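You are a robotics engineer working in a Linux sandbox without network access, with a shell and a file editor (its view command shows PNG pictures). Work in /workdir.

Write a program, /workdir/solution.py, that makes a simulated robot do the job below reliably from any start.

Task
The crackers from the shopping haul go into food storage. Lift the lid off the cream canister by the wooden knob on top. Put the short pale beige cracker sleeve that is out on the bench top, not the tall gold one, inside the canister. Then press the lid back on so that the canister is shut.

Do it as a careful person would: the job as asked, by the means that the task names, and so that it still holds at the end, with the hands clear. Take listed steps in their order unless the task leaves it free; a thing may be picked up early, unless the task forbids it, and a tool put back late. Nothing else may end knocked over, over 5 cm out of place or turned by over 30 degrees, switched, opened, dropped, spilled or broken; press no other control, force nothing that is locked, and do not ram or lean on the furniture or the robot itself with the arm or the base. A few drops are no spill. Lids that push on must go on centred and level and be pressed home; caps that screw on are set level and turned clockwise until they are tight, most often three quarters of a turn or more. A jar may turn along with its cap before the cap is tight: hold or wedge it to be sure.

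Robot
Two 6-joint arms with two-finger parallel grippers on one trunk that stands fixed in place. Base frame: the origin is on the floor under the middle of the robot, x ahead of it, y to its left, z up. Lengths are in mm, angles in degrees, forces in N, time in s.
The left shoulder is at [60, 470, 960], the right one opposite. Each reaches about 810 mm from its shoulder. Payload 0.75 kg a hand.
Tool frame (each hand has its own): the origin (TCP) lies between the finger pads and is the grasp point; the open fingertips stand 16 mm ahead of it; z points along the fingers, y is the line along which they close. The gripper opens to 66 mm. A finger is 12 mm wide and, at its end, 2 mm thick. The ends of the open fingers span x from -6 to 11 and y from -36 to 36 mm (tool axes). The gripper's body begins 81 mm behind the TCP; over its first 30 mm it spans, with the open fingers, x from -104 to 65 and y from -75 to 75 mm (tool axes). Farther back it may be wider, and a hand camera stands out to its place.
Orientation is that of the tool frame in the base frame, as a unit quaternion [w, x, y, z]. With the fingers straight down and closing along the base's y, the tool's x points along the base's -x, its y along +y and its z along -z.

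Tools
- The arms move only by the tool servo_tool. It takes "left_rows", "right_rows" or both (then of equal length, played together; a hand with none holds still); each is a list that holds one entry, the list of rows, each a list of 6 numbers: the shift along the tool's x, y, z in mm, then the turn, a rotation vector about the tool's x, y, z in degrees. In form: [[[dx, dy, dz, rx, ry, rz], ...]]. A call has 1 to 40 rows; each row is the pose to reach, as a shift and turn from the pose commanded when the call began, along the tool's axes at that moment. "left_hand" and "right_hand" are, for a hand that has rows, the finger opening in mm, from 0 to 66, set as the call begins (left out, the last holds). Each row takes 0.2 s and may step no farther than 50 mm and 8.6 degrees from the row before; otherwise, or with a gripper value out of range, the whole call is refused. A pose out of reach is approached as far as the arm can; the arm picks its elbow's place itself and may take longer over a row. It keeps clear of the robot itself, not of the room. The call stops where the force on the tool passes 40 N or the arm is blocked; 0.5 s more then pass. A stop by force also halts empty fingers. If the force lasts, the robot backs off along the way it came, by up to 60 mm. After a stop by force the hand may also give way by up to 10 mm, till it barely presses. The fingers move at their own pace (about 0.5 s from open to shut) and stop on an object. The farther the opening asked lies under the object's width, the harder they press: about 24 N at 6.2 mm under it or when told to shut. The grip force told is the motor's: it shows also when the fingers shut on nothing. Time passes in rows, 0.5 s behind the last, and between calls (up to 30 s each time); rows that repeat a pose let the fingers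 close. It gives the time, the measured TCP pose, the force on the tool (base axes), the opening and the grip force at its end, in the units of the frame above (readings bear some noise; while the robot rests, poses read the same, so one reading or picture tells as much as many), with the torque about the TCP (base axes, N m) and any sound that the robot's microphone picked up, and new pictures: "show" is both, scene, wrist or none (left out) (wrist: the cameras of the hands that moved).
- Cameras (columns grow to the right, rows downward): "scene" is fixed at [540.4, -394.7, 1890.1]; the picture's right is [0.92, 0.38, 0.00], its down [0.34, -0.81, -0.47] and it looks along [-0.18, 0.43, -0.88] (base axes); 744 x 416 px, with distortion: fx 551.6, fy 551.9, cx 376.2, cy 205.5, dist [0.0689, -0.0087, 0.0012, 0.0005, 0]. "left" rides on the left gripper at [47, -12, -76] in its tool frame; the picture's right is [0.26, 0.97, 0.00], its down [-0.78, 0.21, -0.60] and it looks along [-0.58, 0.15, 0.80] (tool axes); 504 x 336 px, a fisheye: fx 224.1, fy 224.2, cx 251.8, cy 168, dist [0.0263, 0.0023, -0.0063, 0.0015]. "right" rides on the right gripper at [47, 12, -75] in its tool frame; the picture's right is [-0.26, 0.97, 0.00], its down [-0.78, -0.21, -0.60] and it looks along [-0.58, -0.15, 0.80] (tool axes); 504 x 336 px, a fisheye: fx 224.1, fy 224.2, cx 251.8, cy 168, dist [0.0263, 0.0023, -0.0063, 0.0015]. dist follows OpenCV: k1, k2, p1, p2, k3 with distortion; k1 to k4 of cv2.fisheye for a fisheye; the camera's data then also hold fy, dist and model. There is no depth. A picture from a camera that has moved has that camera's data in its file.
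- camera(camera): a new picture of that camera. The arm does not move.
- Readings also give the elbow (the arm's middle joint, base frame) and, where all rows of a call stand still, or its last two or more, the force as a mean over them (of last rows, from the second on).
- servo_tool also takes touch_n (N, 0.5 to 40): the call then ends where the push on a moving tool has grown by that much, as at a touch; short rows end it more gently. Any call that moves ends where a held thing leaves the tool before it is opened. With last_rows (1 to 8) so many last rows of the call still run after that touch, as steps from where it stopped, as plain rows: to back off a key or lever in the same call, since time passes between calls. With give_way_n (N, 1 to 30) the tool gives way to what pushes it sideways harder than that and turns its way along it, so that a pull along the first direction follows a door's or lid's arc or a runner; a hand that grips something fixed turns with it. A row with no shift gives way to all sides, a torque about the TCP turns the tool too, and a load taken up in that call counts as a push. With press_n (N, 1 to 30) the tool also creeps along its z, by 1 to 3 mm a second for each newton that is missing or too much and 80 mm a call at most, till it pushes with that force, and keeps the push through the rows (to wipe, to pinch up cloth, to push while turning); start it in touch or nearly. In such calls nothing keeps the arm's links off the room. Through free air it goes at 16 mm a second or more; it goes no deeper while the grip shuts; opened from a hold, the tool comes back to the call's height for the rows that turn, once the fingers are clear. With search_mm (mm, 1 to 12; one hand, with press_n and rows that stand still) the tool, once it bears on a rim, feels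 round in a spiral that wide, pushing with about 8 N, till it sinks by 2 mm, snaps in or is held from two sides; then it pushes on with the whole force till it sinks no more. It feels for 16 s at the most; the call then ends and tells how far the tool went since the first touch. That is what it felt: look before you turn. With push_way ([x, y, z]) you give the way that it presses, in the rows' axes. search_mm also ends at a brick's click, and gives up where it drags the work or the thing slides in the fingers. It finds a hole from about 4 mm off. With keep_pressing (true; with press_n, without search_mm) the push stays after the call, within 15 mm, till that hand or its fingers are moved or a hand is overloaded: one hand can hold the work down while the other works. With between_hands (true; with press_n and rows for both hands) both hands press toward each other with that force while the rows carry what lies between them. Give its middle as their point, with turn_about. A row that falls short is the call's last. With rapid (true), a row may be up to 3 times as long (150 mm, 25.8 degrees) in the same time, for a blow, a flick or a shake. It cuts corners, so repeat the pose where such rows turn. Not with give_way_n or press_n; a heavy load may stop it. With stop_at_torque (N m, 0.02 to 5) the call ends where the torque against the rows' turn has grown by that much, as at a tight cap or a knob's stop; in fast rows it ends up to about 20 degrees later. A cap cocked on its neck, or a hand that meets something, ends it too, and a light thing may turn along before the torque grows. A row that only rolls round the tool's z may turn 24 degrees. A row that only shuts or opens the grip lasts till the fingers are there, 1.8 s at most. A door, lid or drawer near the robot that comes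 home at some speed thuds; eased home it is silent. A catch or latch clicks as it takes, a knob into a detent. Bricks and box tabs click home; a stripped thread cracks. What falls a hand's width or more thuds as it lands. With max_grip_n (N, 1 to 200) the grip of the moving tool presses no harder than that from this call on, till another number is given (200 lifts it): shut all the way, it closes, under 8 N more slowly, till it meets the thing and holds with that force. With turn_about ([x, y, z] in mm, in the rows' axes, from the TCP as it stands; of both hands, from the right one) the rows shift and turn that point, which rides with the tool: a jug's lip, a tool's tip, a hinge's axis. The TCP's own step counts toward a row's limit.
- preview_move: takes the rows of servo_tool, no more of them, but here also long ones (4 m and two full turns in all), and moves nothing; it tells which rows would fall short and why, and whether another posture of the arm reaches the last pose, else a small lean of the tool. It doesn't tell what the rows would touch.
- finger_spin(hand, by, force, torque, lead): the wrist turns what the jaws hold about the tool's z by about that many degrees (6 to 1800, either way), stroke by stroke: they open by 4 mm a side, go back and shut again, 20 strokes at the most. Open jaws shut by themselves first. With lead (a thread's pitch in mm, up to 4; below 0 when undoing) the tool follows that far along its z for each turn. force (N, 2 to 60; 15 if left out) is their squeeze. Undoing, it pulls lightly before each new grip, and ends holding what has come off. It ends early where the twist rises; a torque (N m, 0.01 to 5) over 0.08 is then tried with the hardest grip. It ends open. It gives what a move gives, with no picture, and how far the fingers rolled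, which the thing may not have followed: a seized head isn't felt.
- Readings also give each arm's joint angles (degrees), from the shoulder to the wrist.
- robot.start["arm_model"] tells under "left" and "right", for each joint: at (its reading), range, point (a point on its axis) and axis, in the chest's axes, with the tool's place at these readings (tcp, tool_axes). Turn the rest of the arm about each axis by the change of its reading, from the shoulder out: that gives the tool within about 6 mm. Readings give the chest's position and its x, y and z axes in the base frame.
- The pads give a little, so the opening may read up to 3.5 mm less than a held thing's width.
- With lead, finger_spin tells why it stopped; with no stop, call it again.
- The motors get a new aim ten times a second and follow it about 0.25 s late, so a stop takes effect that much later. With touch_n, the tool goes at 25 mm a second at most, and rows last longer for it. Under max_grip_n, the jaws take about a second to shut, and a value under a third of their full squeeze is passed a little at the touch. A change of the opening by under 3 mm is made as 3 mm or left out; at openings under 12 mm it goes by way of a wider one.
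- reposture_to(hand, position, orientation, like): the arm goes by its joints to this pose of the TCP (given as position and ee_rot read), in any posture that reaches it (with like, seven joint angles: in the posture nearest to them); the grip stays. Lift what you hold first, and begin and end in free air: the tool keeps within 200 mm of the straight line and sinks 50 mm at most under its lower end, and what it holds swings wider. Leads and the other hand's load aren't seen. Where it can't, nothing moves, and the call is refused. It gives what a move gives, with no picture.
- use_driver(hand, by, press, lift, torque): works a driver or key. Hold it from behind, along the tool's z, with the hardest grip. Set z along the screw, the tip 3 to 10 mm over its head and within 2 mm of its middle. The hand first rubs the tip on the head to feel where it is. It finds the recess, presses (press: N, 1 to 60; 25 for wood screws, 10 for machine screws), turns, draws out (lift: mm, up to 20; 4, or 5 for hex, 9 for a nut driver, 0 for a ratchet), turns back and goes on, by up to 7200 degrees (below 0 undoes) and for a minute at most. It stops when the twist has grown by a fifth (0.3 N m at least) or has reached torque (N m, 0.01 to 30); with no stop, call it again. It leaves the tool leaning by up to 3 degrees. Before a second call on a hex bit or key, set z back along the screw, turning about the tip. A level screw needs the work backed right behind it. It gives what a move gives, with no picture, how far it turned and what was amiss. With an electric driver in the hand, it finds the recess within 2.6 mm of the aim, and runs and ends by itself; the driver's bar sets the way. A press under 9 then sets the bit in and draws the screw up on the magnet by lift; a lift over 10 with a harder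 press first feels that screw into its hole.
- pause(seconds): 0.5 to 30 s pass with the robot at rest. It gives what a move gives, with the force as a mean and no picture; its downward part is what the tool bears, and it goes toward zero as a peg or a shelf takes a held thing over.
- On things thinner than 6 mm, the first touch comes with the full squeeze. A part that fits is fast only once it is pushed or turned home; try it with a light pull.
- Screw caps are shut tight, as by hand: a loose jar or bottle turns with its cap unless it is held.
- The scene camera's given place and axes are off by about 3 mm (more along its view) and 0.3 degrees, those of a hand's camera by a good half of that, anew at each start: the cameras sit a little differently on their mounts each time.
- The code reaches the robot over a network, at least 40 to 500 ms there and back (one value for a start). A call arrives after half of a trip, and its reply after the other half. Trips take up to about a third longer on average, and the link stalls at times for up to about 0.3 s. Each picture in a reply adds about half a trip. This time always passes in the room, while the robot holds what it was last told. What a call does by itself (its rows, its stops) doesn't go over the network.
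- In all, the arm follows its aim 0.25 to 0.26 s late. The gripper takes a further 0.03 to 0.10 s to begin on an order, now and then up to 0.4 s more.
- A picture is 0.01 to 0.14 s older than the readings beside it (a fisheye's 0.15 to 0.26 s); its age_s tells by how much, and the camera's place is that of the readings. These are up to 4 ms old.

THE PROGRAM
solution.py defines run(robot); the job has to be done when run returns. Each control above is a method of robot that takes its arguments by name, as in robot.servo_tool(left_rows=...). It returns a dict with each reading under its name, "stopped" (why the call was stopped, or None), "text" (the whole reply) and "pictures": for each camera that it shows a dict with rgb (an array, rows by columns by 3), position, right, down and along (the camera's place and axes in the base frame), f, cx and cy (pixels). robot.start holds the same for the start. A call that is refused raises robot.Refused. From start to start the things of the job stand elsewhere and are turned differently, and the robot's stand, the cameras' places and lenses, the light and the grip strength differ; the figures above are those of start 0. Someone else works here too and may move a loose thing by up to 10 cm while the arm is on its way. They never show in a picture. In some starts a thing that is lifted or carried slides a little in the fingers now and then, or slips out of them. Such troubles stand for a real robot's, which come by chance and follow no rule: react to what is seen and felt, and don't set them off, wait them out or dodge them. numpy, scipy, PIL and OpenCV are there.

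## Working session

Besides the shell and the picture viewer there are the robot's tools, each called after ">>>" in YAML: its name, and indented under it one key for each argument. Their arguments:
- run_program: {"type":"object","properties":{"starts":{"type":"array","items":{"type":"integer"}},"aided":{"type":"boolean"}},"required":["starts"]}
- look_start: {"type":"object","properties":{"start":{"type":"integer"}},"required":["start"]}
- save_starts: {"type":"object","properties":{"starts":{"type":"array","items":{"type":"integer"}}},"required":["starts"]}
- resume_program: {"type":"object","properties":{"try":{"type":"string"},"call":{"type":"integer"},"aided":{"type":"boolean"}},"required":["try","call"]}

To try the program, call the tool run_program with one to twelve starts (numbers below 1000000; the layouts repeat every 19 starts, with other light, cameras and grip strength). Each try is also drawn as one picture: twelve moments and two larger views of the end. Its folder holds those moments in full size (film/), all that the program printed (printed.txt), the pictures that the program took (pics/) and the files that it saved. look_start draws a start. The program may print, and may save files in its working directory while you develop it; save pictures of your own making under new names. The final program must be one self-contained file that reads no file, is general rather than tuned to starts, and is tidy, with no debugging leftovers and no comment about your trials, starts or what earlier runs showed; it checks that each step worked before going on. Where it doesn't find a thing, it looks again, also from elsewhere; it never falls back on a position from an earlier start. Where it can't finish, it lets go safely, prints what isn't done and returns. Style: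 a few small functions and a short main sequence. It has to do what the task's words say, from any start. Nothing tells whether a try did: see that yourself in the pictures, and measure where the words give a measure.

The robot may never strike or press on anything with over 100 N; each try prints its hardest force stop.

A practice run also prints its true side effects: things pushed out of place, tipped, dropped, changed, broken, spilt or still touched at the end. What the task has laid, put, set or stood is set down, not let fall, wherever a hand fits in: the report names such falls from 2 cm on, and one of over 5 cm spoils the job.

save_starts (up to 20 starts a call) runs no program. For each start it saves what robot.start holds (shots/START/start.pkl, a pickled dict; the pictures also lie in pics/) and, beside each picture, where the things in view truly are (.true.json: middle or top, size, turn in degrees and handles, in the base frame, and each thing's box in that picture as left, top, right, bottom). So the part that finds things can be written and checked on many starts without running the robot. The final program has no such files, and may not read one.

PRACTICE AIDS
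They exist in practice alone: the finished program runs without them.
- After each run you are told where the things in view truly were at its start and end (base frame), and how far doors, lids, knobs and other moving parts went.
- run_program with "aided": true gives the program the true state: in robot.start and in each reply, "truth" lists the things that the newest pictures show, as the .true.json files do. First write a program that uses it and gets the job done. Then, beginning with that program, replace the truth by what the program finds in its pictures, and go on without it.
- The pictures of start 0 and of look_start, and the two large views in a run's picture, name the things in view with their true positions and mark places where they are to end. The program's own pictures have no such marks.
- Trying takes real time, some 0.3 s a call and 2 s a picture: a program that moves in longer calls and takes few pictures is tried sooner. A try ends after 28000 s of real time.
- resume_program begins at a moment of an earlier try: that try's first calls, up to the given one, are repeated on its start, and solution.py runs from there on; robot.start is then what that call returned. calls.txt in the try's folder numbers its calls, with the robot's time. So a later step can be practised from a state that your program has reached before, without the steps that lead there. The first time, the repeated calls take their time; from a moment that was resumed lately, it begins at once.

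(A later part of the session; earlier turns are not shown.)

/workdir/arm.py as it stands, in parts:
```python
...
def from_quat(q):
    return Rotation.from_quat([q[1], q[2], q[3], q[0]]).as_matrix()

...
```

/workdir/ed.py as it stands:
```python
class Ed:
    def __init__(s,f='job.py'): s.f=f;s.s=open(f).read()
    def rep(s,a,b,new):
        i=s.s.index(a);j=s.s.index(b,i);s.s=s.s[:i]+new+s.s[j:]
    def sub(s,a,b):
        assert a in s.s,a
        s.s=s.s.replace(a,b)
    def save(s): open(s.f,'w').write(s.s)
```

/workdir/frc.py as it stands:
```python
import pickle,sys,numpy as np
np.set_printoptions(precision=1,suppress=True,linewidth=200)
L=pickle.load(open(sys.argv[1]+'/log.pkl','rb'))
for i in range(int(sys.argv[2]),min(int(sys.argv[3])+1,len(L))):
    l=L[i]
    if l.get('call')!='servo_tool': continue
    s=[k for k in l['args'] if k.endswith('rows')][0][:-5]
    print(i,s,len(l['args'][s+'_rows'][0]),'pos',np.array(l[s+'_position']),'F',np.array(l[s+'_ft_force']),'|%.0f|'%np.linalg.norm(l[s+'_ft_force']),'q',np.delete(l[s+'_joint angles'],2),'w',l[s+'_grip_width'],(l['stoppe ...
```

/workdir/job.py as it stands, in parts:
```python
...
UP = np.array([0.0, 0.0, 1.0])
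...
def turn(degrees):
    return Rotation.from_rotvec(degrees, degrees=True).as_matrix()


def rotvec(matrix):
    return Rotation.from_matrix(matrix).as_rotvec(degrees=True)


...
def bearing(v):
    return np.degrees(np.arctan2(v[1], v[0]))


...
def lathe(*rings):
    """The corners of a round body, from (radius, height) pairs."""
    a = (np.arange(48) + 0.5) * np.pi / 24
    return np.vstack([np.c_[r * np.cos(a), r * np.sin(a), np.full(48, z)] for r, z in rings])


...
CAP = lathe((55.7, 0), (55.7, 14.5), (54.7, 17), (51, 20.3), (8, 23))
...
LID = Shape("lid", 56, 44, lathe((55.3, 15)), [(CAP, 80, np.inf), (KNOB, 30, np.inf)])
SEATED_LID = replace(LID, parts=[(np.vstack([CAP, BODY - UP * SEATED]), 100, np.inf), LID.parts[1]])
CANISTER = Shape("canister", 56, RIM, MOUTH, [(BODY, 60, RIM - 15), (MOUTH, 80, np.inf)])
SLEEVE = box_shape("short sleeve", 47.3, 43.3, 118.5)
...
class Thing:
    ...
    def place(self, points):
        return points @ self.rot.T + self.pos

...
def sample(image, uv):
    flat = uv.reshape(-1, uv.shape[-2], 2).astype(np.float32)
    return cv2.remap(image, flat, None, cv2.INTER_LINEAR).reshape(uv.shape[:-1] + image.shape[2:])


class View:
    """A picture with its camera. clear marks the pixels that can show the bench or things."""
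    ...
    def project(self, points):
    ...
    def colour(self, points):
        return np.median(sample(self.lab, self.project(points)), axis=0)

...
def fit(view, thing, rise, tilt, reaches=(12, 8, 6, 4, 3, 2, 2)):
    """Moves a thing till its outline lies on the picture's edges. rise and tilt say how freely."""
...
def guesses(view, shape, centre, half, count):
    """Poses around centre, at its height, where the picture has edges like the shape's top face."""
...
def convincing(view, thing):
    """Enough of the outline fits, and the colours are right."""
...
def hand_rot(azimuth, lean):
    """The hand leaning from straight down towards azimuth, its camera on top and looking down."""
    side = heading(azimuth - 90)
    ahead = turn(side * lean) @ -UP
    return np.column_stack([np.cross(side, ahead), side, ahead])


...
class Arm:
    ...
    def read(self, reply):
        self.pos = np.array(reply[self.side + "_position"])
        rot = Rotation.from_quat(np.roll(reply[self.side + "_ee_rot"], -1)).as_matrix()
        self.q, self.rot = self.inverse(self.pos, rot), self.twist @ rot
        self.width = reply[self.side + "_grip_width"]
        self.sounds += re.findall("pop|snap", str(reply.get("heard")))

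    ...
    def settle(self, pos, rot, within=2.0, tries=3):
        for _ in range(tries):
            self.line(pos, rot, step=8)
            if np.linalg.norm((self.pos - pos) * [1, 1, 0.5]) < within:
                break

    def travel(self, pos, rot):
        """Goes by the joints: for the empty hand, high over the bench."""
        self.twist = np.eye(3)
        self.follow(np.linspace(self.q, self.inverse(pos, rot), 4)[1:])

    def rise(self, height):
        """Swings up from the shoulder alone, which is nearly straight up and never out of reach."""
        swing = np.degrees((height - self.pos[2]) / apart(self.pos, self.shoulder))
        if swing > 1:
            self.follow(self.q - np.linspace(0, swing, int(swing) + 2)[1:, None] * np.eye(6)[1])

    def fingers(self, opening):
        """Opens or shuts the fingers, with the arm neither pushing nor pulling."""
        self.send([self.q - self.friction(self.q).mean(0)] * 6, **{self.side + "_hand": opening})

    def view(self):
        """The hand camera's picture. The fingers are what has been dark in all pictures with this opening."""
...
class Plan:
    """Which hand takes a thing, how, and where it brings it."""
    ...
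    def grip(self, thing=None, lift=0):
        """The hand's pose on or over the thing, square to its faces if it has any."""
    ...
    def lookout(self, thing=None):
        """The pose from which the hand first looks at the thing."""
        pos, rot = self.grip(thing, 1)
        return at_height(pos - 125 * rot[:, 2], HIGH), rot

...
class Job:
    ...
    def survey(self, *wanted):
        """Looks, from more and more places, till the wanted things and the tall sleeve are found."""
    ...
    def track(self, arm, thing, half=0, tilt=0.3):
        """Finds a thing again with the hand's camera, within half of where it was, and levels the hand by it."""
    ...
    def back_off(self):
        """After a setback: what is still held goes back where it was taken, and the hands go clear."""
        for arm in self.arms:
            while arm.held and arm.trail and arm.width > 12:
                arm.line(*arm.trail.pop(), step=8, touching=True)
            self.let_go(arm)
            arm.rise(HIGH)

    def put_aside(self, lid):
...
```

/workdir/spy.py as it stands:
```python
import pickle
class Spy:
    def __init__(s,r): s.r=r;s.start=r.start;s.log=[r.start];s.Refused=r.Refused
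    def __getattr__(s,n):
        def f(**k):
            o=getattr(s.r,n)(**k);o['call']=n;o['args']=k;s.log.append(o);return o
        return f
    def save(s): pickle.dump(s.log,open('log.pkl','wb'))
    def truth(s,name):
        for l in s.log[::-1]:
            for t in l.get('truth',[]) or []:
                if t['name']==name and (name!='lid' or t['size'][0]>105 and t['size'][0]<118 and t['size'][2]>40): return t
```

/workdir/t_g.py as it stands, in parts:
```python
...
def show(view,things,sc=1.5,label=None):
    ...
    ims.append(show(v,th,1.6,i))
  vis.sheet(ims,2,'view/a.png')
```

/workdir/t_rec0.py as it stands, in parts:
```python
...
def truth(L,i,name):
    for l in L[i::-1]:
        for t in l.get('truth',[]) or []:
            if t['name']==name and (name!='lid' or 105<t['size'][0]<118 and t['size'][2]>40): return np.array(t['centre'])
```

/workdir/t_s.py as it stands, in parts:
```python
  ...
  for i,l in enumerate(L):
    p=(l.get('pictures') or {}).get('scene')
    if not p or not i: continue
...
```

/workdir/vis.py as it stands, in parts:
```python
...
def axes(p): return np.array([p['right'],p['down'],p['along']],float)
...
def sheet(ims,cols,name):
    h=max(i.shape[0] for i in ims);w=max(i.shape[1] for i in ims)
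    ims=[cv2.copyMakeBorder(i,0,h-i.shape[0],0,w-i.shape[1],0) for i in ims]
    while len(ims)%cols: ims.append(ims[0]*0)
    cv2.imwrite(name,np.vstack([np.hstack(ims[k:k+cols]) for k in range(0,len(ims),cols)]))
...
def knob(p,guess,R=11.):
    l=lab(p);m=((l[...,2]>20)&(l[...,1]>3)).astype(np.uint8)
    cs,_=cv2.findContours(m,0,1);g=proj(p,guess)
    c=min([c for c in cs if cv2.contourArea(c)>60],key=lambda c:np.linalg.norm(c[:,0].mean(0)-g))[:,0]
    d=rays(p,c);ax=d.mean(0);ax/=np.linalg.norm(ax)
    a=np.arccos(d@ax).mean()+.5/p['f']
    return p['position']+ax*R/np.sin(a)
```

```bash
cd /workdir; tail -32 runs/019_start43/dev.txt | cut -c1-170 | head -30; python - <<'E'
import pickle,cv2,numpy as np,vis
ims=[]
for r,i in (('019_start41',125),('019_start41',156),('019_start41',24),('019_start44',15),('019_start44',91),('019_start44',87)):
    L=pickle.load(open('runs/%s/log.pkl'%r,'rb'))
    while not L[i].get('pictures'): i-=1
    im=list(L[i]['pictures'].values())[0]['rgb'][:,:,::-1].copy();cv2.putText(im,f'{r} {i}',(5,20),0,.6,(0,0,255),2);ims.append(im)
vis.sheet(ims,3,'view/a.png')
E
```

```text
 83    see short sleeve [380.9  26.5 857.5] r[ 0.1  0.1 14.6] 0.89/1.00 tcp [ 380.1   25.7 1008.1] q2 62  | lid 451,-280,882/0 can 451,-96,927/0 slv 376,34,920/0
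 85    see short sleeve [379.4  27.4 859.6] r[-0.   0.  16.3] 1.00/0.90 tcp [381.2  27.  964.5] q2 46  | lid 451,-280,882/0 can 451,-96,927/0 slv 376,34,920/0
 88    see short sleeve [379.5  27.5 859.7] r[-0.   0.  16.4] 0.98/0.99 tcp [380.3  27.8 967. ] q2 46  | lid 451,-280,882/0 can 451,-96,927/0 slv 376,34,920/0
 90    held short sleeve [379.   25.9 860. ] r[ 0.   1.  15.8] 1.00/0.35 in hand [-56.8   0.7  91.3] w 43.3  | lid 451,-280,882/0 can 451,-96,927/0 slv 377,32,921/0
 93    held short sleeve [ 378.3   27.3 1024.2] r[  3.3 -20.5  15.3] 1.00/0.65 in hand [-57.7   0.3  91.2] w 43.3  | lid 451,-280,882/0 can 451,-96,927/0 slv 354,29,1083/
 95    held short sleeve [ 577.6 -101.  1024.3] r[  3.1 -20.1  15.3] 1.00/0.65 in hand [-57.    1.2  90.8] w 43.3  | lid 451,-280,882/0 can 451,-96,927/0 slv 555,-100,108
 95    see canister [ 455.5 -100.5  860.3] r[ 0.   0.1 -0. ] 0.98/0.62 tcp [ 543.3 -109.8 1125.5] q2 50  | lid 451,-280,882/0 can 451,-96,927/0 slv 555,-100,1083/21
 98    held short sleeve [ 456.  -101.6  931.9] r[-0.   1.3 15.6] 1.00/0.65 in hand [-56.4   1.5  90. ] w 43.3  | lid 451,-280,882/0 can 451,-96,927/0 slv 455,-96,992/0
 99    touch err [ 0.2  0.2 -1.2] w 43.3 ['pop']  | lid 451,-280,882/0 can 451,-96,927/0 slv 465,-92,935/0
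109 survey 3 views 3.8s lid [ 461 -288  860] 0.88; short [469 -98 860] 1.00; tall  [442 272 860] 0.93; canis [ 454 -100  860] 0.99  | lid 451,-280,882/0 can 451,-96,927/0
114 survey 3 views 4.2s lid [ 458 -287  860] 0.86; short [469 -98 860] 1.00; tall  [442 272 860] 0.90; canis [ 454 -100  860] 0.99  | lid 451,-280,882/0 can 451,-96,927/0
117    see canister [ 446.2 -102.2  856.9] r[-0.2  1.7 -0.1] 1.00/1.00 tcp [ 380.3  -99.7 1129.6] q2 53  | lid 451,-280,882/0 can 451,-96,927/0 slv 464,-93,924/0
121    see canister [ 454.  -101.5  859.7] r[ 0.  -0.  -0.1] 1.00/0.86 tcp [ 451.9  -99.9 1061.8] q2 53  | lid 451,-280,882/0 can 451,-96,927/0 slv 464,-93,924/0
125    see canister [ 454.  -101.6  859.8] r[ 0.  -0.  -0.1] 1.00/0.84 tcp [ 453.4 -101.2 1047.2] q2 57  | lid 451,-280,882/0 can 451,-96,927/0 slv 464,-93,924/0
126 PICK right lid az 3 lean 32+0 swing 0 margin 22.0 goal [453.9 -99.9 981. ]  | lid 451,-280,882/0 can 451,-96,927/0 slv 464,-93,924/0
128    see lid [ 446.9 -282.5  851.1] r[0.  0.1 0. ] 0.97/1.00 tcp [ 389.8 -293.1 1129.2] q2 87  | lid 451,-280,882/0 can 451,-96,927/0 slv 464,-93,924/0
131    see lid [ 452.7 -286.3  858.5] r[-0.2  1.  -0. ] 1.00/0.89 tcp [ 445.5 -281.6  938.1] q2 106  | lid 451,-280,882/0 can 451,-96,927/0 slv 464,-93,924/0
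133    see lid [ 454.4 -285.9  858.9] r[ 0.  0. -0.] 1.00/0.88 tcp [ 452.4 -285.9  945.5] q2 103  | lid 451,-280,882/0 can 451,-96,927/0 slv 464,-93,924/0
136    see lid [ 454.6 -286.4  859.1] r[-0.5 -0.1 -0. ] 1.00/0.80 tcp [ 452.  -285.5  899.9] q2 107  | lid 451,-280,882/0 can 451,-96,927/0 slv 464,-93,924/0
138    held lid [ 453.9 -286.2  859.1] r[ 0.4 -0.1 -0. ] 1.00/0.41 in hand [-20.2   1.3  35.7] w 18.2  | lid 451,-280,882/0 can 451,-96,927/0 slv 464,-93,924/0
140    held lid [ 455.1 -287.2 1021.7] r[-0.9 -0.6 -0.2] 0.98/0.43 in hand [-20.    0.9  35.8] w 18.2  | lid 453,-283,1045/1 can 451,-96,927/0 slv 464,-93,924/0
142    held lid [ 356.  -202.6 1024.6] r[-1.1 -1.1 -0.5] 1.00/0.45 in hand [-20.1   0.9  35.7] w 18.2  | lid 353,-196,1048/1 can 451,-96,927/0 slv 464,-93,924/0
142    see canister [ 452.4 -100.8  858.2] r[-0.1  0.1 -0.1] 0.99/0.74 tcp [ 353.6 -201.2 1065.5] q2 90  | lid 353,-196,1048/1 can 451,-96,927/0 slv 464,-93,924/0
144    held lid [ 455.7 -101.8 1021.9] r[-0.5 -0.5 -0.7] 0.98/0.45 in hand [-19.8   0.7  35.6] w 18.2  | lid 453,-96,1044/1 can 451,-96,927/0 slv 464,-93,924/0
146    settle err [-0.2 -0.2 -0.1] w 18.2 ['pop']  | lid 451,-97,1023/0 can 451,-96,927/0 slv 464,-93,924/0
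147    touch err [ 3.5 -2.   7. ] w 18.2 []  | lid 454,-97,1013/5 can 451,-95,928/0 slv 464,-93,924/0
148    held lid [ 454.6 -102.3  989.8] r[ 1.2  0.2 -1.4] 0.93/0.50 in hand [-23.2  -0.3  33.5] w 18.2  | lid 454,-97,1013/5 can 451,-95,928/0 slv 464,-93,924/0
149    touch err [ 5.1 -1.3 10.2] w 18.2 []  | lid 454,-96,1010/8 can 451,-94,928/0 slv 464,-91,924/0
150    touch err [ 3.   0.6 12. ] w 17.9 []  | lid 453,-95,1006/5 can 451,-94,927/0 slv 465,-91,924/0
151    touch err [ 2.8  1.4 12.9] w 17.9 ['snap']  | lid 453,-94,1003/1 can 452,-94,928/1 slv 465,-91,924/1
```

View /workdir/view/a.png

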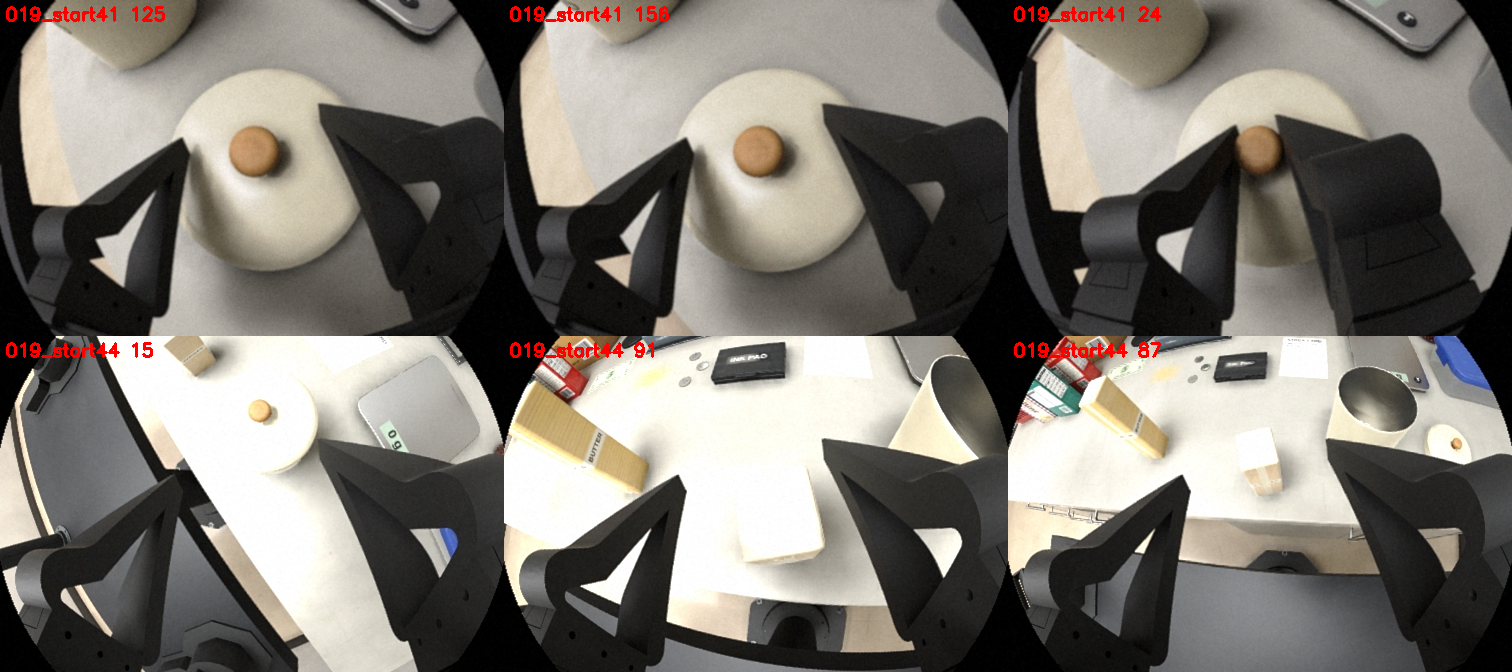

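```bash
cd /workdir; python frc.py runs/019_start41 124 126; python frc.py runs/019_start41 155 157; python frc.py runs/019_start41 184 186; grep -h -B1 "held lid" runs/019_start41/dev.txt | cut -c1-130 | sed -n '1,2p;4,6p'
cat > t_tip.py <<'E'
# fingertip pixels per start (open hand), as a measure of the camera's mounting error
import pickle,glob,cv2,numpy as np,sys
from job import *
np.set_printoptions(precision=1,suppress=True,linewidth=200)
for d in sorted(glob.glob('runs/019_*')+glob.glob('runs/014_*')):
    L=pickle.load(open(d+'/log.pkl','rb'));P=[];tips=[]
    for i,l in enumerate(L):
        p=(l.get('pictures') or {}).get('right')
        if p and i and l['right_grip_width']>65: P.append(p['rgb'].astype(np.float32).mean(2));pic=p;ll=l
    m=np.max(P,0);big=cv2.resize(m,None,fx=4,fy=4,interpolation=cv2.INTER_CUBIC)
    dark=big<(np.median(m[60:100,200:300])+np.median(m[200:220,340:360]))/2
    out=[]
    for (x0,x1,y0,y1,w) in ((165,205,120,160,(0.4,-1)),(300,340,85,125,(-1,-1))):
        ys,xs=np.nonzero(dark[y0*4:y1*4,x0*4:x1*4]);k=(xs*w[0]+ys*w[1]).argmax();out.append([(xs[k]+.5)/4-.5+x0,(ys[k]+.5)/4-.5+y0])
    v=View(pic);R=Rotation.from_quat(np.roll(ll['right_ee_rot'],-1)).as_matrix()
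    mod=v.project(np.array([[6,-33,16],[6,33,16]])@R.T+ll['right_position'])
    mod=mod[np.argsort(mod[:,0])];out=np.array(out)
    print(d[5:],'mid',out.mean(0)-mod.mean(0),'scale %.3f'%(np.linalg.norm(out[1]-out[0])/np.linalg.norm(mod[1]-mod[0])),'cam',R.T@(v.eye-ll['right_position']),'f',pic['f'])
E
python t_tip.py
```

```text
124 right 9 pos [ 545.2 -276.6  895.2] F [ 3.1 -0.3  6. ] |7| q [  9.5  23.7 102.8  63.5  38.   80. ] w 65.9 
126 right 6 pos [ 545.2 -276.2  895.6] F [-0.6 -0.1 -0.3] |1| q [  9.5  23.6 102.8  63.8  38.   79.9] w 0.0 
155 right 9 pos [ 518.9 -321.4  894.1] F [ 3.4 -0.7  6.1] |7| q [  4.6  17.9 112.9  68.9  36.6  73.5] w 65.9 
157 right 6 pos [ 518.9 -320.9  895.3] F [-1.3 -0.3  0.4] |1| q [  4.7  17.8 112.9  69.   36.6  73.7] w 11.7 
184 right 9 pos [ 504.6 -340.   896.2] F [ 2.8 -1.2  7.3] |8| q [  4.2  14.6 113.7  54.9  36.3  85.8] w 65.9 
186 right 6 pos [ 503.2 -337.8  895.7] F [-2.7 -0.5 -1.9] |3| q [  4.6  14.6 113.7  54.5  36.4  86. ] w 0.0 
 18    see lid [547.6 -92.5 977.5] r[-0.2 -0.  -0. ] 0.99/0.75 tcp [ 546.7  -94.  1019.2] q2 64  | lid 551,-95,1003/0 can 551,-95,
 20    held lid [546.6 -91.9 977.6] r[-0.1  0.2 -0. ] 0.98/0.38 in hand [-31.4  -1.6  31.2] w 18.2  | lid 550,-95,1003/0 can 550,-
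--
220    see lid [ 471.6 -382.1  853.5] r[-0.   0.1 -0. ] 0.99/0.78 tcp [ 471.2 -384.2  896.2] q2 112  | lid 476,-381,882/0 can 553,
222    held lid [ 469.8 -381.1  853.1] r[-0.1 -0.3 -0. ] 1.00/0.43 in hand [-28.7  -1.5  35.5] w 18.2  | lid 474,-380,882/0 can 55Traceback (most recent call last):
  File "/workdir/t_tip.py", line 9, in <module>
    if p and i and l['right_grip_width']>65: P.append(p['rgb'].astype(np.float32).mean(2));pic=p;ll=l
                   ~^^^^^^^^^^^^^^^^^^^^
KeyError: 'right_grip_width'
```

```bash
cd /workdir; python - <<'E'
s=open('t_tip.py').read()
s=s.replace("        p=(l.get('pictures') or {}).get('right')\n","        p=(l.get('pictures') or {}).get('right')\n        if 'right_grip_width' in l: last=l\n        l=last\n")
open('t_tip.py','w').write(s)
E
python t_tip.py; for d in runs/019_* runs/014_*; do echo $d $(grep -A0 "held lid" $d/dev.txt | head -1 | sed 's/.*in hand//;s/|.*//') $(grep -m1 PICK $d/dev.txt | sed 's/.*lean//;s/swing.*//') $(grep -c "not in the fing" $d/dev.txt); done
```

```text
014_start0 mid [-10.9 -10.2] scale 1.043 cam [ 46.2  14.  -74.4] f 224.1
014_start14 mid [-8.  -0.1] scale 1.067 cam [ 45.   12.4 -75. ] f 224.1
014_start21 mid [-2.  -9.4] scale 0.984 cam [ 45.   12.5 -74.8] f 224.1
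014_start3 mid [-2.4 -7.5] scale 1.035 cam [ 44.8  11.7 -75.5] f 224.1
014_start34 mid [  2.3 -11.8] scale 1.049 cam [ 45.7  14.  -74.3] f 224.1
014_start4 mid [ -3.8 -13.6] scale 0.996 cam [ 47.4  12.8 -72.9] f 224.1
019_start21 mid [-1.8 -0.7] scale 0.971 cam [ 44.7  11.9 -75.3] f 224.1
019_start34 mid [-0.6 -8.7] scale 1.172 cam [ 46.3  14.  -74.1] f 224.1
019_start4 mid [ -5.2 -10.8] scale 0.963 cam [ 46.5  12.6 -73.3] f 224.1
019_start40 mid [ 0.1 -4.9] scale 0.968 cam [ 46.3  12.9 -73.2] f 224.1
019_start41 mid [ 3.2 -9.6] scale 1.055 cam [ 45.4  13.  -75.6] f 224.1
019_start42 mid [  8.9 -11.6] scale 1.159 cam [ 46.2  13.3 -74.1] f 224.1
019_start43 mid [ -2.5 -10.6] scale 1.035 cam [ 46.1  13.8 -73.3] f 224.1
019_start44 mid [-1.7 -4.7] scale 1.094 cam [ 45.6  12.  -75.4] f 224.1
runs/019_start21 [-31.2 -1.6 29.8] w 18.0 47+0 0
runs/019_start34 [-31.9 0.7 31.1] w 17.6 47+0 0
runs/019_start4 [-22.7 -0.3 38.2] w 18.0 32+0 0
runs/019_start40 [-27.6 0.8 36. ] w 18.5 40+0 0
runs/019_start41 [-31.4 -1.6 31.2] w 18.2 47+0 3
runs/019_start42 [-21.8 -0. 37.5] w 19.3 32+0 0
runs/019_start43 [-21.3 1. 35.4] w 18.6 32+0 0
runs/019_start44 [-21.2 -3.7 34. ] w 18.3 32+0 0
runs/014_start0 [-31.8 3. 27.9] w 19.0 47+0 0
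runs/014_start14 [-23.6 -2.5 36.8] w 18.2 32+0 0
runs/014_start21 [-32.8 -1.6 28.1] w 17.4 47+0 0
runs/014_start3 [-31.7 -1.1 28. ] w 17.8 47+0 0
runs/014_start34 [-33.6 1. 29.4] w 17.0 47+0 4
runs/014_start4 [-24.7 -0.4 37.7] w 17.8 32+0 2
```

```bash
cd /workdir; python - <<'E'
from ed import Ed
e=Ed()
e.sub('''        else:      # the fingertips reach past the knob, but not down to the lid
            pos -= 3.5 * hand_rot(azimuth, self.lean)[:, 2]
''','''        else:
            pos -= hand_rot(azimuth, self.lean) @ KNOB_IN_HAND
''')
e.sub("OPEN = 66\n","OPEN = 66\nKNOB_IN_HAND = np.array([0, 0, 3.5])      # the fingertips reach past the knob, but not down to the lid\n")
e.save()
E
cat > exp3.py <<'E'
import numpy as np, job as J, devrun
from job import *
def entry(robot):
    job=Job(robot);lid,_=job.survey(LID,CANISTER);job.put_aside(lid);job.back_off()
    lid,_=job.survey(LID,CANISTER);arm=job.arms[1]
    def tr():
        robot.camera(camera='right');return np.array(robot.truth('lid')['centre'])
    for x0,d,lean in ((2.5,5,47),(5,5,47),(2.5,9,47),(2.5,1,47),(0,8,47),(0,3.5,32),(0,3.5,47),(0,0,47),(-2,3.5,47)):
        J.KNOB_IN_HAND=np.array([x0,0,d]);plan=Plan(arm,lid,bearing(lid.pos-arm.shoulder)+40,lean,5.2)
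        lid=job.track(arm,lid,120) if arm.pos[2]<1100 else (arm.travel(*plan.lookout()),job.track(arm,lid,120))[1]
        a=tr()
        for lift in (45,45,0,0):
            arm.settle(*plan.grip(lid,lift));lid=job.track(arm,lid,0,3)
        b=tr();k=arm.rot.T@(lid.pos+UP*38.8-arm.pos)
        arm.fingers(0);c=tr()
        print((x0,d,lean),'knob',k,'moved in descent',b-a,'on closing',c-b,'w',arm.width)
        arm.fingers(min(arm.width+14,66));arm.rise(arm.pos[2]+90);arm.fingers(66)
def run(robot): devrun.run(robot,entry)
E
cat > solution.py <<'E'
import sys
sys.path.insert(0,'/workdir')
from exp3 import run
E
```

```text
(no output)
```

>>> run_program:
  starts: [41,34]
  aided: true

```text
start 41: the program ran to its end; ended at 308 s after 191 calls; force stops 0; side effects: none; picture: runs/020_start41/film.png
truly, at the start (base frame, mm): canister middle [551.0, -95.0, 927.0], turned -90.0 degrees; chicken cracker sleeve middle [531.0, 105.0, 920.0], turned -90.0 degrees; lid middle [551.0, -95.0, 1003.0], turned -90.0 degrees; butter cracker sleeve middle [541.0, 275.0, 959.0], turned -90.0 degrees
truly, at the end (base frame, mm): canister middle [546.0, -96.0, 927.0], turned -90.0 degrees; chicken cracker sleeve middle [531.0, 105.0, 920.0], turned -90.0 degrees; lid middle [514.0, -267.0, 882.0], turned -89.0 degrees; bench scale tare button middle [714.0, -255.0, 879.0], slid to -0.0 (shut 0.0, open 2.0); clip middle [762.0, -315.0, 928.0], turned to 0.0 degrees (shut 0.0, open 100.0); bench scale middle [800.0, -200.0, 869.0], turned -90.0 degrees; large food tub lid middle [770.0, -460.0, 936.0], turned -87.0 degrees; large food tub middle [770.0, -460.0, 899.0], turned -87.0 degrees; butter cracker sleeve middle [541.0, 275.0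, 959.0], turned -90.0 degrees; stock card middle [775.0, -10.0, 860.0], turned -93.0 degrees; lid middle [950.0, -380.0, 1027.0], turned -90.0 degrees
truly, parts that move: bench scale tare button slides from 0 (shut) to 2 (open) mm: -0 at the start, -0 to -0 on the way, -0 at the end; clip turns from 0 (shut) to 100 (open) degrees: 0 at the start, 0 to 0 on the way, 0 at the end; ink pad lid turns from 0 (shut) to 180 (open) degrees: -0 at the start, -0 to -0 on the way, -0 at the end; right bench cupboard door turns from 0 (shut) to 108 (open) degrees: 0 at the start, 0 to 0 on the way, 0 at the end
(2.5, 5, 47) knob [ 0.7 -0.8  4.5] moved in descent [-1.  0.  0.] on closing [-2.  0.  0.] w 18.2
(5, 5, 47) knob [ 2.2 -0.6  6.3] moved in descent [-3.  1.  0.] on closing [-1.  0.  0.] w 19.8
(2.5, 9, 47) knob [ 4.  -0.4  8.7] moved in descent [-1.  1.  0.] on closing [-2.  0.  0.] w 20.2
(2.5, 1, 47) knob [ 0.2 -0.8  3. ] moved in descent [-2.  0.  0.] on closing [-1. -1.  0.] w 18.2
(0, 8, 47) knob [1.9 0.2 7.3] moved in descent [0. 0. 0.] on closing [-1.  1.  1.] w 20.0
(0, 3.5, 32) knob [-2.  -0.6  4.5] moved in descent [0. 1. 0.] on closing [ 0. -1.  0.] w 18.6
(0, 3.5, 47) knob [ 0.  -1.2  3. ] moved in descent [-2.  1.  0.] on closing [-1. -1.  0.] w 17.8
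(0, 0, 47) knob [-1.8 -0.7  1.5] moved in descent [-1.  0.  0.] on closing [-2. -1.  0.] w 17.4
(-2, 3.5, 47) knob [-0.8 -0.2  3.1] moved in descent [-1.  0.  0.] on closing [-1. -1.  0.] w 17.6

start 34: the program ran to its end; ended at 342 s after 210 calls; force stops 0; side effects: none; picture: runs/020_start34/film.png
truly, at the start (base frame, mm): canister middle [551.0, -95.0, 927.0], turned -90.0 degrees; chicken cracker sleeve middle [531.0, 105.0, 920.0], turned -90.0 degrees; lid middle [551.0, -95.0, 1003.0], turned -90.0 degrees; butter cracker sleeve middle [541.0, 275.0, 959.0], turned -90.0 degrees
truly, at the end (base frame, mm): canister middle [549.0, -94.0, 927.0], turned -89.0 degrees; chicken cracker sleeve middle [531.0, 105.0, 920.0], turned -90.0 degrees; lid middle [491.0, -378.0, 882.0], turned -110.0 degrees; bench scale tare button middle [714.0, -255.0, 879.0], slid to -0.0 (shut 0.0, open 2.0); clip middle [762.0, -315.0, 928.0], turned to 0.0 degrees (shut 0.0, open 100.0); large food tub lid middle [770.0, -460.0, 936.0], turned -87.0 degrees; large food tub middle [770.0, -460.0, 899.0], turned -87.0 degrees; bench scale middle [800.0, -200.0, 869.0], turned -90.0 degrees; butter cracker sleeve middle [541.0, 275.0, 959.0], turned -90.0 degrees; lid middle [950.0, -380.0, 1027.0], turned -90.0 degrees; bean jar middle [950.0, -380.0, 942.0], turned -90.0 degrees; stock card middle [775.0, -10.0, 860.0], turned -93.0 degrees
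truly, parts that move: bench scale tare button slides from 0 (shut) to 2 (open) mm: -0 at the start, -0 to -0 on the way, -0 at the end; clip turns from 0 (shut) to 100 (open) degrees: 0 at the start, 0 to 0 on the way, 0 at the end; ink pad lid turns from 0 (shut) to 180 (open) degrees: -0 at the start, -0 to -0 on the way, -0 at the end; right bench cupboard door turns from 0 (shut) to 108 (open) degrees: 0 at the start, 0 to 0 on the way, 0 at the end
(2.5, 5, 47) knob [0.7 1.  4.7] moved in descent [1. 0. 0.] on closing [ 0. -1.  0.] w 18.1
(5, 5, 47) knob [0.8 1.5 4.7] moved in descent [ 2. -3.  0.] on closing [-2.  0.  0.] w 17.4
(2.5, 9, 47) knob [4.7 0.9 9.9] moved in descent [0. 0. 0.] on closing [0. 0. 0.] w 19.5
(2.5, 1, 47) knob [-1.3  1.   0.8] moved in descent [-1.  0.  0.] on closing [ 2. -1.  0.] w 17.4
(0, 8, 47) knob [ 1.6 -1.2  8. ] moved in descent [2. 0. 0.] on closing [ 3. -2.  0.] w 19.3
(0, 3.5, 32) knob [-2.4  1.   4.7] moved in descent [1. 0. 0.] on closing [-1. -6.  0.] w 17.2
(0, 3.5, 47) knob [-1.1  1.8  3.4] moved in descent [ 1. -2.  0.] on closing [-18. -29.   0.] w 0.0
(0, 0, 47) knob [-2.2  0.6  0.8] moved in descent [1. 0. 0.] on closing [-17. -31.   0.] w 0.0
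(-2, 3.5, 47) knob [-2.  -0.3  3.3] moved in descent [0. 0. 0.] on closing [-18. -35.   0.] w 0.0
```

```bash
cd /workdir; python - <<'E'
from ed import Ed
e=Ed()
e.sub("KNOB_IN_HAND = np.array([0, 0, 3.5])      # the fingertips reach past the knob, but not down to the lid","KNOB_IN_HAND = np.array([2.5, 0, 8])      # where the pads hold it best, in the tool frame")
e.save()
E
cat > solution.py <<'E'
import sys
sys.path.insert(0,'/workdir')
from devrun import run
E
cat > t_a.py <<'E'
from t_g import *
r='runs/019_start44'
L=pickle.load(open(r+'/log.pkl','rb'));ims=[]
E=pickle.load(open(r+'/ev.pkl','rb'))
for i,c,half,tilt in ((15,Thing(SEATED_LID,np.array([401.,-141,981])),120,4),(91,Thing(SLEEVE,np.array([324.,8,866]),turn(UP*16)),10,.3)):
    v=View(list(L[i]['pictures'].values())[0]);e=[x for x in E if x[0]==i and x[1]=='view'][0];v.clear=e[4].astype(np.float32)
    tw,pos=e[2],e[3];v.eye,v.axes=pos+tw@(v.eye-pos),v.axes@tw.T
    g=[c]+[x for dz in (0,15,-15) for x in guesses(v,c.shape,c.pos+UP*dz,half+15,4)]
    f=sorted([fit(v,x,8,tilt) for x in g],key=Thing.merit)[::-1]
    for x in f[:4]: print(i,x.pos,rotvec(x.rot),round(x.score,2),round(x.seen,2),convincing(v,x),v.colour(x.place(lathe((4,42)))))
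    ims.append(show(v,f[:1],1.6,i))
    print(v.pic['rgb'][180,225:320:6].T, (v.pic['rgb'].min(2)>=250).mean())
vis.sheet(ims,2,'view/a.png')
E
python t_a.py
```

```text
15 [ 402.7 -134.9  974.4] [ 3.5  2.1 -0. ] 0.64 1.0 False [88.9  2.9 36.5]
15 [ 403.5 -134.4  973. ] [3.7 0.7 0. ] 0.59 1.0 False [88.9  2.9 36.3]
15 [ 401.8 -141.1  985.2] [0.8 1.1 0. ] 0.52 0.99 False [88.8  3.2 36.3]
15 [ 402.  -140.9  984.7] [ 0.8  0.9 -0. ] 0.51 0.99 False [88.8  3.2 36.3]
[[255 255 253 255 255 255 255 255 255 255 253 255 255 255 252 255]
 [255 253 253 255 255 255 255 255 255 254 254 255 255 255 254 255]
 [255 255 252 255 255 255 255 255 255 254 254 255 255 254 245 245]] 0.15524612622826908
91 [308.5  19.7 882.4] [-0.  -0.1 18.4] 0.64 1.0 False [99.7 -0.  -0. ]
91 [310.9  18.1 858.7] [-0.  -0.1 17.2] 0.63 1.0 False [99.8  0.  -0. ]
91 [307.4  21.5 883.7] [ -0.  -0. 109.] 0.61 1.0 False [99.7  0.   0. ]
91 [309.6  20.  864.3] [ -0.   -0.  109.1] 0.6 1.0 False [99.7 -0.   0. ]
[[254 251 253 254 255 254 255 254 255 255 254 254 254 254 255 197]
 [254 250 255 255 255 255 254 252 255 255 254 255 254 254 255 186]
 [244 238 253 255 255 255 252 253 255 255 255 255 253 255 255 163]] 0.15868882275132276
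```

View /workdir/view/a.png

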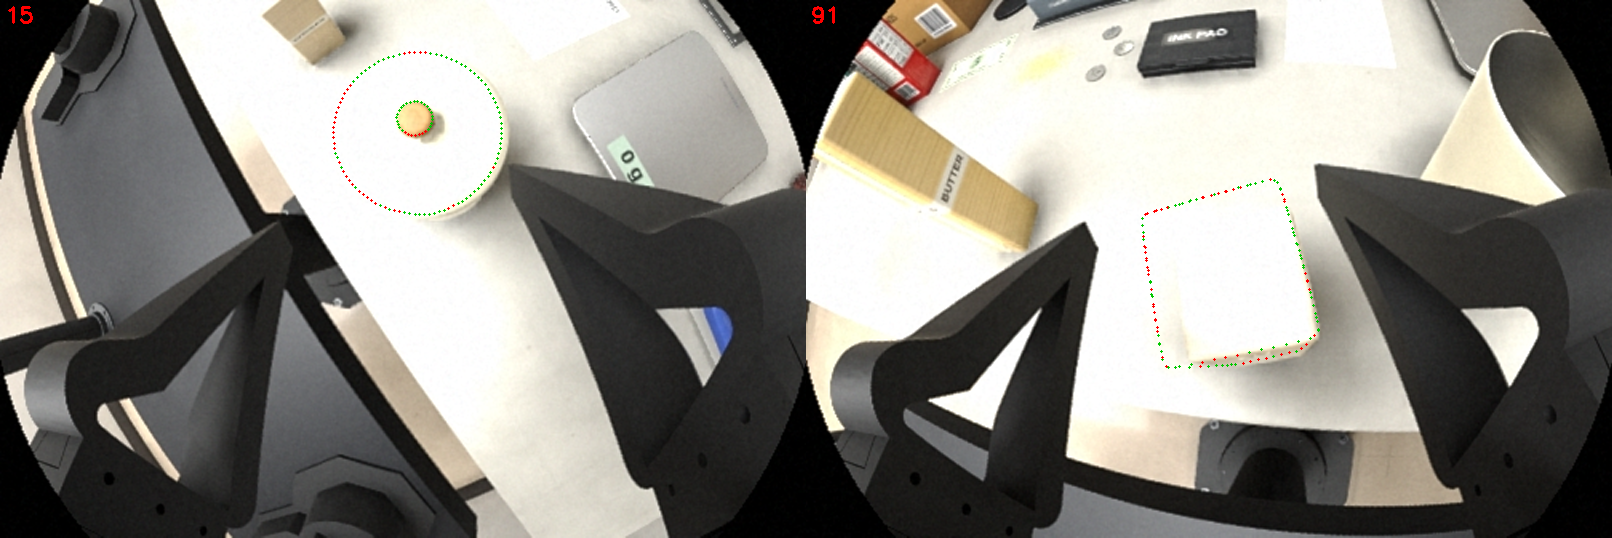

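```bash
cd /workdir; python - <<'E'
from ed import Ed
e=Ed()
e.sub('''        self.tone = self.lab * np.float32([0.4, 1.3, 1.0])
''','''        self.glare = np.clip(cv2.GaussianBlur(pic["rgb"].min(2).astype(np.float32), (0, 0), 1.2) - 249, 0, 2) / 2
        self.tone = (self.lab + self.glare[..., None] * ([99.5, 0, 0] - self.lab)).astype(np.float32) * np.float32([0.4, 1.3, 1.0])
''')
e.sub('''    seen = usable[:, np.abs(steps) <= 1.5].all(1)
''','''    seen = usable[:, np.abs(steps) <= 1.5].all(1) & (sample(view.glare, line).min(1) < 0.5)
''')
e.sub('''        knob = view.colour(thing.place(lathe((4, 42))))
        return thing.score > 0.6 and knob[2] > 14 and knob[1] > 3 and knob[1] > view.colour(thing.place(CAP * [0.7, 0.7, 1]))[1] + 3
''','''        light, red, yellow = view.colour(thing.place(lathe((4, 42))))
        red += max(light - 75, 0) / 4      # glare washes the wood's red out
        return thing.score > 0.6 and yellow > 14 and red > 3 + max(view.colour(thing.place(CAP * [0.7, 0.7, 1]))[1], 0)
''')
e.save()
E
python t_a.py; grep -E "^ (8[0-9]|9[0-9]|10[0-9]|11[0-9])|^1[01][0-9]" runs/019_start44/dev.txt | cut -c1-150
```

```text
15 [ 403.3 -140.8  983.6] [ 0.1 -0.8  0. ] 0.9 0.68 True [88.9  3.  36.2]
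15 [ 403.5 -134.4  973.1] [3.9 0.7 0. ] 0.83 0.68 True [88.9  2.9 36.3]
15 [ 401.4 -141.3  985.3] [ 0.4  1.7 -0. ] 0.77 0.68 True [88.8  3.1 36.3]
15 [ 404.3 -133.7  970.7] [3.4 0.2 0. ] 0.77 0.67 True [88.9  2.9 36.4]
[[255 255 253 255 255 255 255 255 255 255 253 255 255 255 252 255]
 [255 253 253 255 255 255 255 255 255 254 254 255 255 255 254 255]
 [255 255 252 255 255 255 255 255 255 254 254 255 255 254 245 245]] 0.15524612622826908
91 [311.4  18.  859.2] [-0.  -0.1 18.7] 0.82 0.77 True [99.7  0.  -0. ]
91 [315.1  20.1 849.3] [  0.1   0.1 109.2] 0.81 0.65 True [99.7 -0.1  0. ]
91 [306.7  20.7 872.2] [  0.1   0.  106. ] 0.75 0.68 True [99.8 -0.  -0. ]
91 [306.5  20.9 880.4] [ -0.1  -0.2 108.8] 0.74 0.68 True [99.7 -0.   0. ]
[[254 251 253 254 255 254 255 254 255 255 254 254 254 254 255 197]
 [254 250 255 255 255 255 254 252 255 255 254 255 254 254 255 186]
 [244 238 253 255 255 255 252 253 255 255 255 255 253 255 255 163]] 0.15868882275132276
 84 survey 3 views 4.1s lid [ 403 -340  860] 0.91; short [322   8 860] 0.94; tall  [389 225 860] 0.85; canis [ 396 -142  860] 0.97  | lid 404,-342,882
 84 PICK right short sleeve az 15 lean 30+22 swing 0 margin 22.0 goal [ 396.2 -142.2  860. ]  | lid 404,-342,882/0 can 397,-146,927/0 slv 326,3,920/0
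 87    see short sleeve [322.7  33.7 866.7] r[ 2.7 -2.5 16.8] 0.98/1.00 tcp [ 222.5  -15.3 1127. ] q2 67  | lid 404,-342,882/0 can 397,-146,927/0 slv 
 91 SETBACK the short sleeve is not where it was  | lid 404,-342,882/0 can 397,-146,927/0 slv 326,3,920/0
 99 survey 3 views 4.2s lid [ 403 -340  860] 0.92; short [322   8 860] 0.95; tall  [388 225 860] 0.84; canis [ 396 -143  860] 0.95  | lid 404,-342,882
 99 PICK right short sleeve az 15 lean 30+22 swing 0 margin 22.0 goal [ 396.3 -142.6  860. ]  | lid 404,-342,882/0 can 397,-146,927/0 slv 326,3,920/0
102    see short sleeve [321.5  32.8 870.9] r[ 2.4 -2.9 17. ] 0.78/1.00 tcp [ 221.8  -15.7 1130.2] q2 66  | lid 404,-342,882/0 can 397,-146,927/0 slv 
106    see short sleeve [315.2  19.7 849.7] r[  0.1   0.1 105.7] 0.79/1.00 tcp [ 310.3   20.5 1016.8] q2 75  | lid 404,-342,882/0 can 397,-146,927/0 s
108    see short sleeve [311.6  18.4 857. ] r[   0.5    0.1 -163.6] 0.90/1.00 tcp [ 315.2   20.6 1001.6] q2 76  | lid 404,-342,882/0 can 397,-146,927/
110    see short sleeve [316.6  17.6 859.3] r[   0.     0.  -165.4] 0.81/1.00 tcp [310.9  18.5 963.6] q2 67  | lid 404,-342,882/0 can 397,-146,927/0 s
112    see short sleeve [315.7  16.2 861.8] r[-0.   0.  14.9] 0.99/1.00 tcp [317.   17.4 966.3] q2 66  | lid 404,-342,882/0 can 397,-146,927/0 slv 326
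114    held short sleeve [315.1  19.1 863. ] r[-0.1 -0.2 14.7] 0.89/0.46 in hand [-52.8  -2.7  89.9] w 43.3  | lid 404,-342,882/0 can 397,-146,927/0 s
117    held short sleeve [ 309.7   17.1 1025.7] r[  2.6 -19.6  16.9] 0.99/0.66 in hand [-56.1  -3.4  87. ] w 43.3  | lid 404,-342,882/0 can 397,-146,9
119    held short sleeve [ 514.2 -148.8 1027.5] r[  0.6 -18.2  14.9] 0.98/0.68 in hand [-58.3   0.7  84.3] w 43.3  | lid 404,-342,882/0 can 397,-146,9
119    see canister [ 386.1 -136.   867.5] r[0.1 0.1 0. ] 0.89/0.73 tcp [ 485.2 -156.8 1125.5] q2 78  | lid 404,-342,882/0 can 397,-146,927/0 slv 509,
```

View /workdir/view/a.png

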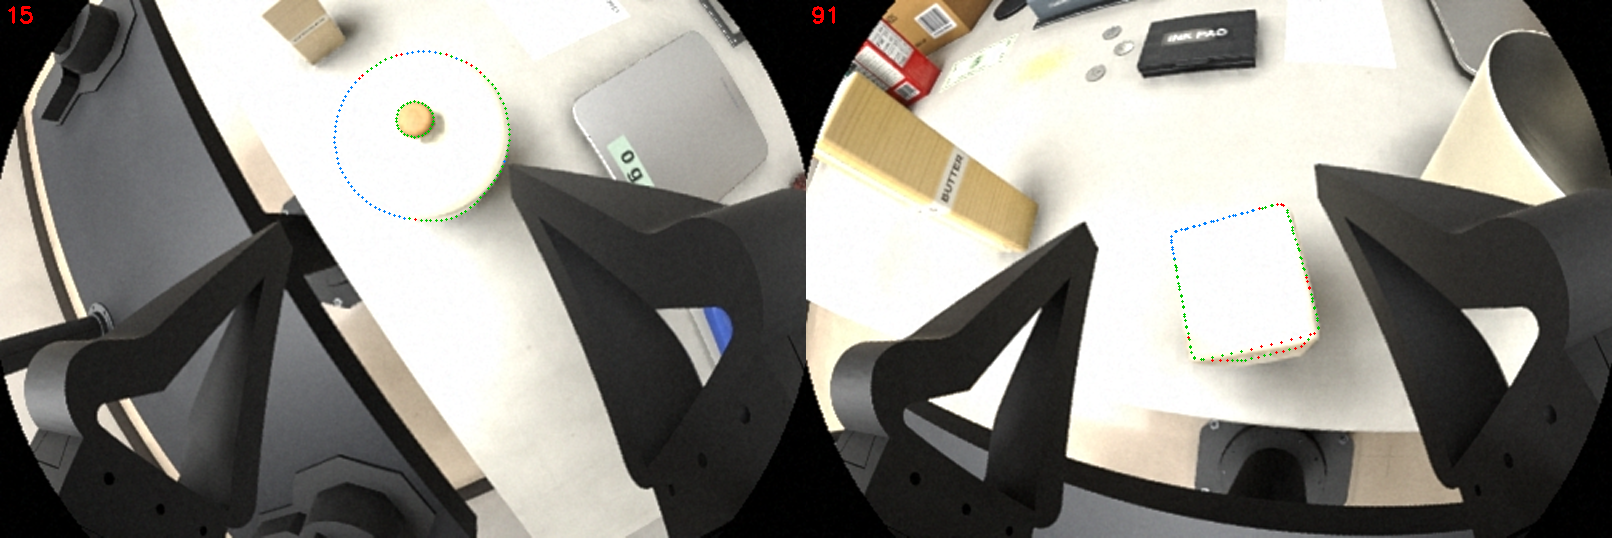

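```bash
cd /workdir; python t_rec.py shots | grep -c . ; python t_rec.py shots | grep FALSE | cut -c1-200; python t_rec.py runs/019_start44 | cut -c1-200 | head -14
cat > t_a.py <<'E'
from t_g import *
import re,glob
for r in sorted(glob.glob('runs/019_*')):
  L=pickle.load(open(r+'/log.pkl','rb'));E=pickle.load(open(r+'/ev.pkl','rb'))
  H=[l for l in open(r+'/dev.txt') if 'held lid' in l]
  for prev,l in zip(H[-2:-1],H[-1:]):
    i=int(l.split()[0]);g=lambda s,p:np.array(re.search(p+r'\[(.*?)\]',s)[1].split(),float)
    v=View(list(L[i]['pictures'].values())[0]);e=[x for x in E if x[0]==i and x[1]=='view'][0];v.clear=e[4].astype(np.float32)
    tw,pos=e[2],e[3];v.eye,v.axes=pos+tw@(v.eye-pos),v.axes@tw.T
    R=tw@Rotation.from_quat(np.roll(L[i-1]['right_ee_rot'],-1)).as_matrix()
    t=Thing(LID,pos+R@g(prev,'in hand '));o=''
    for tilt in (2,5,10):
        x=fit(v,t,8,tilt);o+=' | %s %.2f'%(rotvec(x.rot)[:2],x.score)
    print(r[9:],o,l.split('|')[1][:22])
E
python t_a.py
```

```text
19
0 lid 0.92/1.00 d7; sho 0.91/1.00 d10; tal 0.85/1.00 d14  ## FALSE lid 497,0,860 0.72/1.00
4 lid 0.78/1.00 d11; sho 0.98/1.00 d8  ## FALSE tal 371,115,860 0.71/1.00
13 lid 0.88/1.00 d4; sho 0.92/1.00 d7; tal 0.98/1.00 d5  ## FALSE tal 496,150,860 0.75/1.00; lid 463,-65,860 0.70/1.00; sho 676,71,860 0.73/0.70; tal 676,72,860 0.72/0.71
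15 lid 0.85/1.00 d2; sho 0.87/1.00 d3; tal 0.99/1.00 d5  ## FALSE sho 538,280,860 0.87/1.00; tal 528,109,860 0.81/1.00
5 scene lid 0.89/1.00 d4; sho 0.98/1.00 d6 
7 left lid 0.79/0.77 d19 
18 scene lid 0.90/1.00 d3; sho 0.93/1.00 d6 
20 left lid 0.80/0.86 d20; tal 0.85/0.71 d4 
46 scene can 0.97/1.00 d4; lid 0.90/1.00 d2; sho 0.96/1.00 d6 
48 left tal 0.67/0.72 d19  ## FALSE tal 480,440,860 0.62/0.73
51 scene can 0.96/1.00 d4; lid 0.93/1.00 d2; sho 0.97/1.00 d6  ## FALSE sho 408,-147,860 0.75/1.00; sho 409,-163,860 0.74/1.00
53 left tal 0.63/0.82 d20 
80 scene can 0.97/1.00 d4; lid 0.91/1.00 d2; sho 0.94/1.00 d6  ## FALSE sho 408,-146,860 0.73/1.00
82 left  
95 scene can 0.95/1.00 d3; lid 0.92/1.00 d2; sho 0.95/1.00 d6  ## FALSE sho 408,-147,860 0.71/1.00
97 left  
129 scene can 0.99/1.00 d2; lid 0.88/1.00 d2; sho 1.00/1.00 d3 
131 left tal 0.86/0.71 d3 
start21  | [0.3 0. ] 1.00 | [0.3 0.1] 1.00 | [0.3 0.1] 1.00  lid 499,-45,1005/1 ca
start34  | [-0.5  0.4] 1.00 | [-0.5  0.5] 1.00 | [-0.5  0.4] 1.00  lid 552,-97,1007/0 ca
start4  | [ 0.5 -0.2] 0.98 | [ 1.  -1.4] 1.00 | [ 1.7 -1.1] 1.00  lid 401,-90,1006/3 ca
start40  | [-0.3  0.4] 0.93 | [-0.3  0.5] 0.96 | [-0.3  0.4] 0.96  lid 502,-45,1006/1 ca
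start41  | [-0.  0.] 1.00 | [0.  0.1] 1.00 | [0.  0.1] 1.00  lid 554,-97,1004/1 ca
start42  | [-0.9  5.2] 1.00 | [-1.1  5.3] 1.00 | [-1.2  5.3] 1.00  lid 403,-96,1007/5 ca
start43  | [0.6 1.1] 0.96 | [2.1 4.1] 1.00 | [2.5 4. ] 1.00  lid 454,-97,1013/5 ca
start44  | [-0.2  0.3] 0.82 | [-0.4  0.3] 0.82 | [-0.4  0.5] 0.82  lid 398,-147,1007/2 c
```

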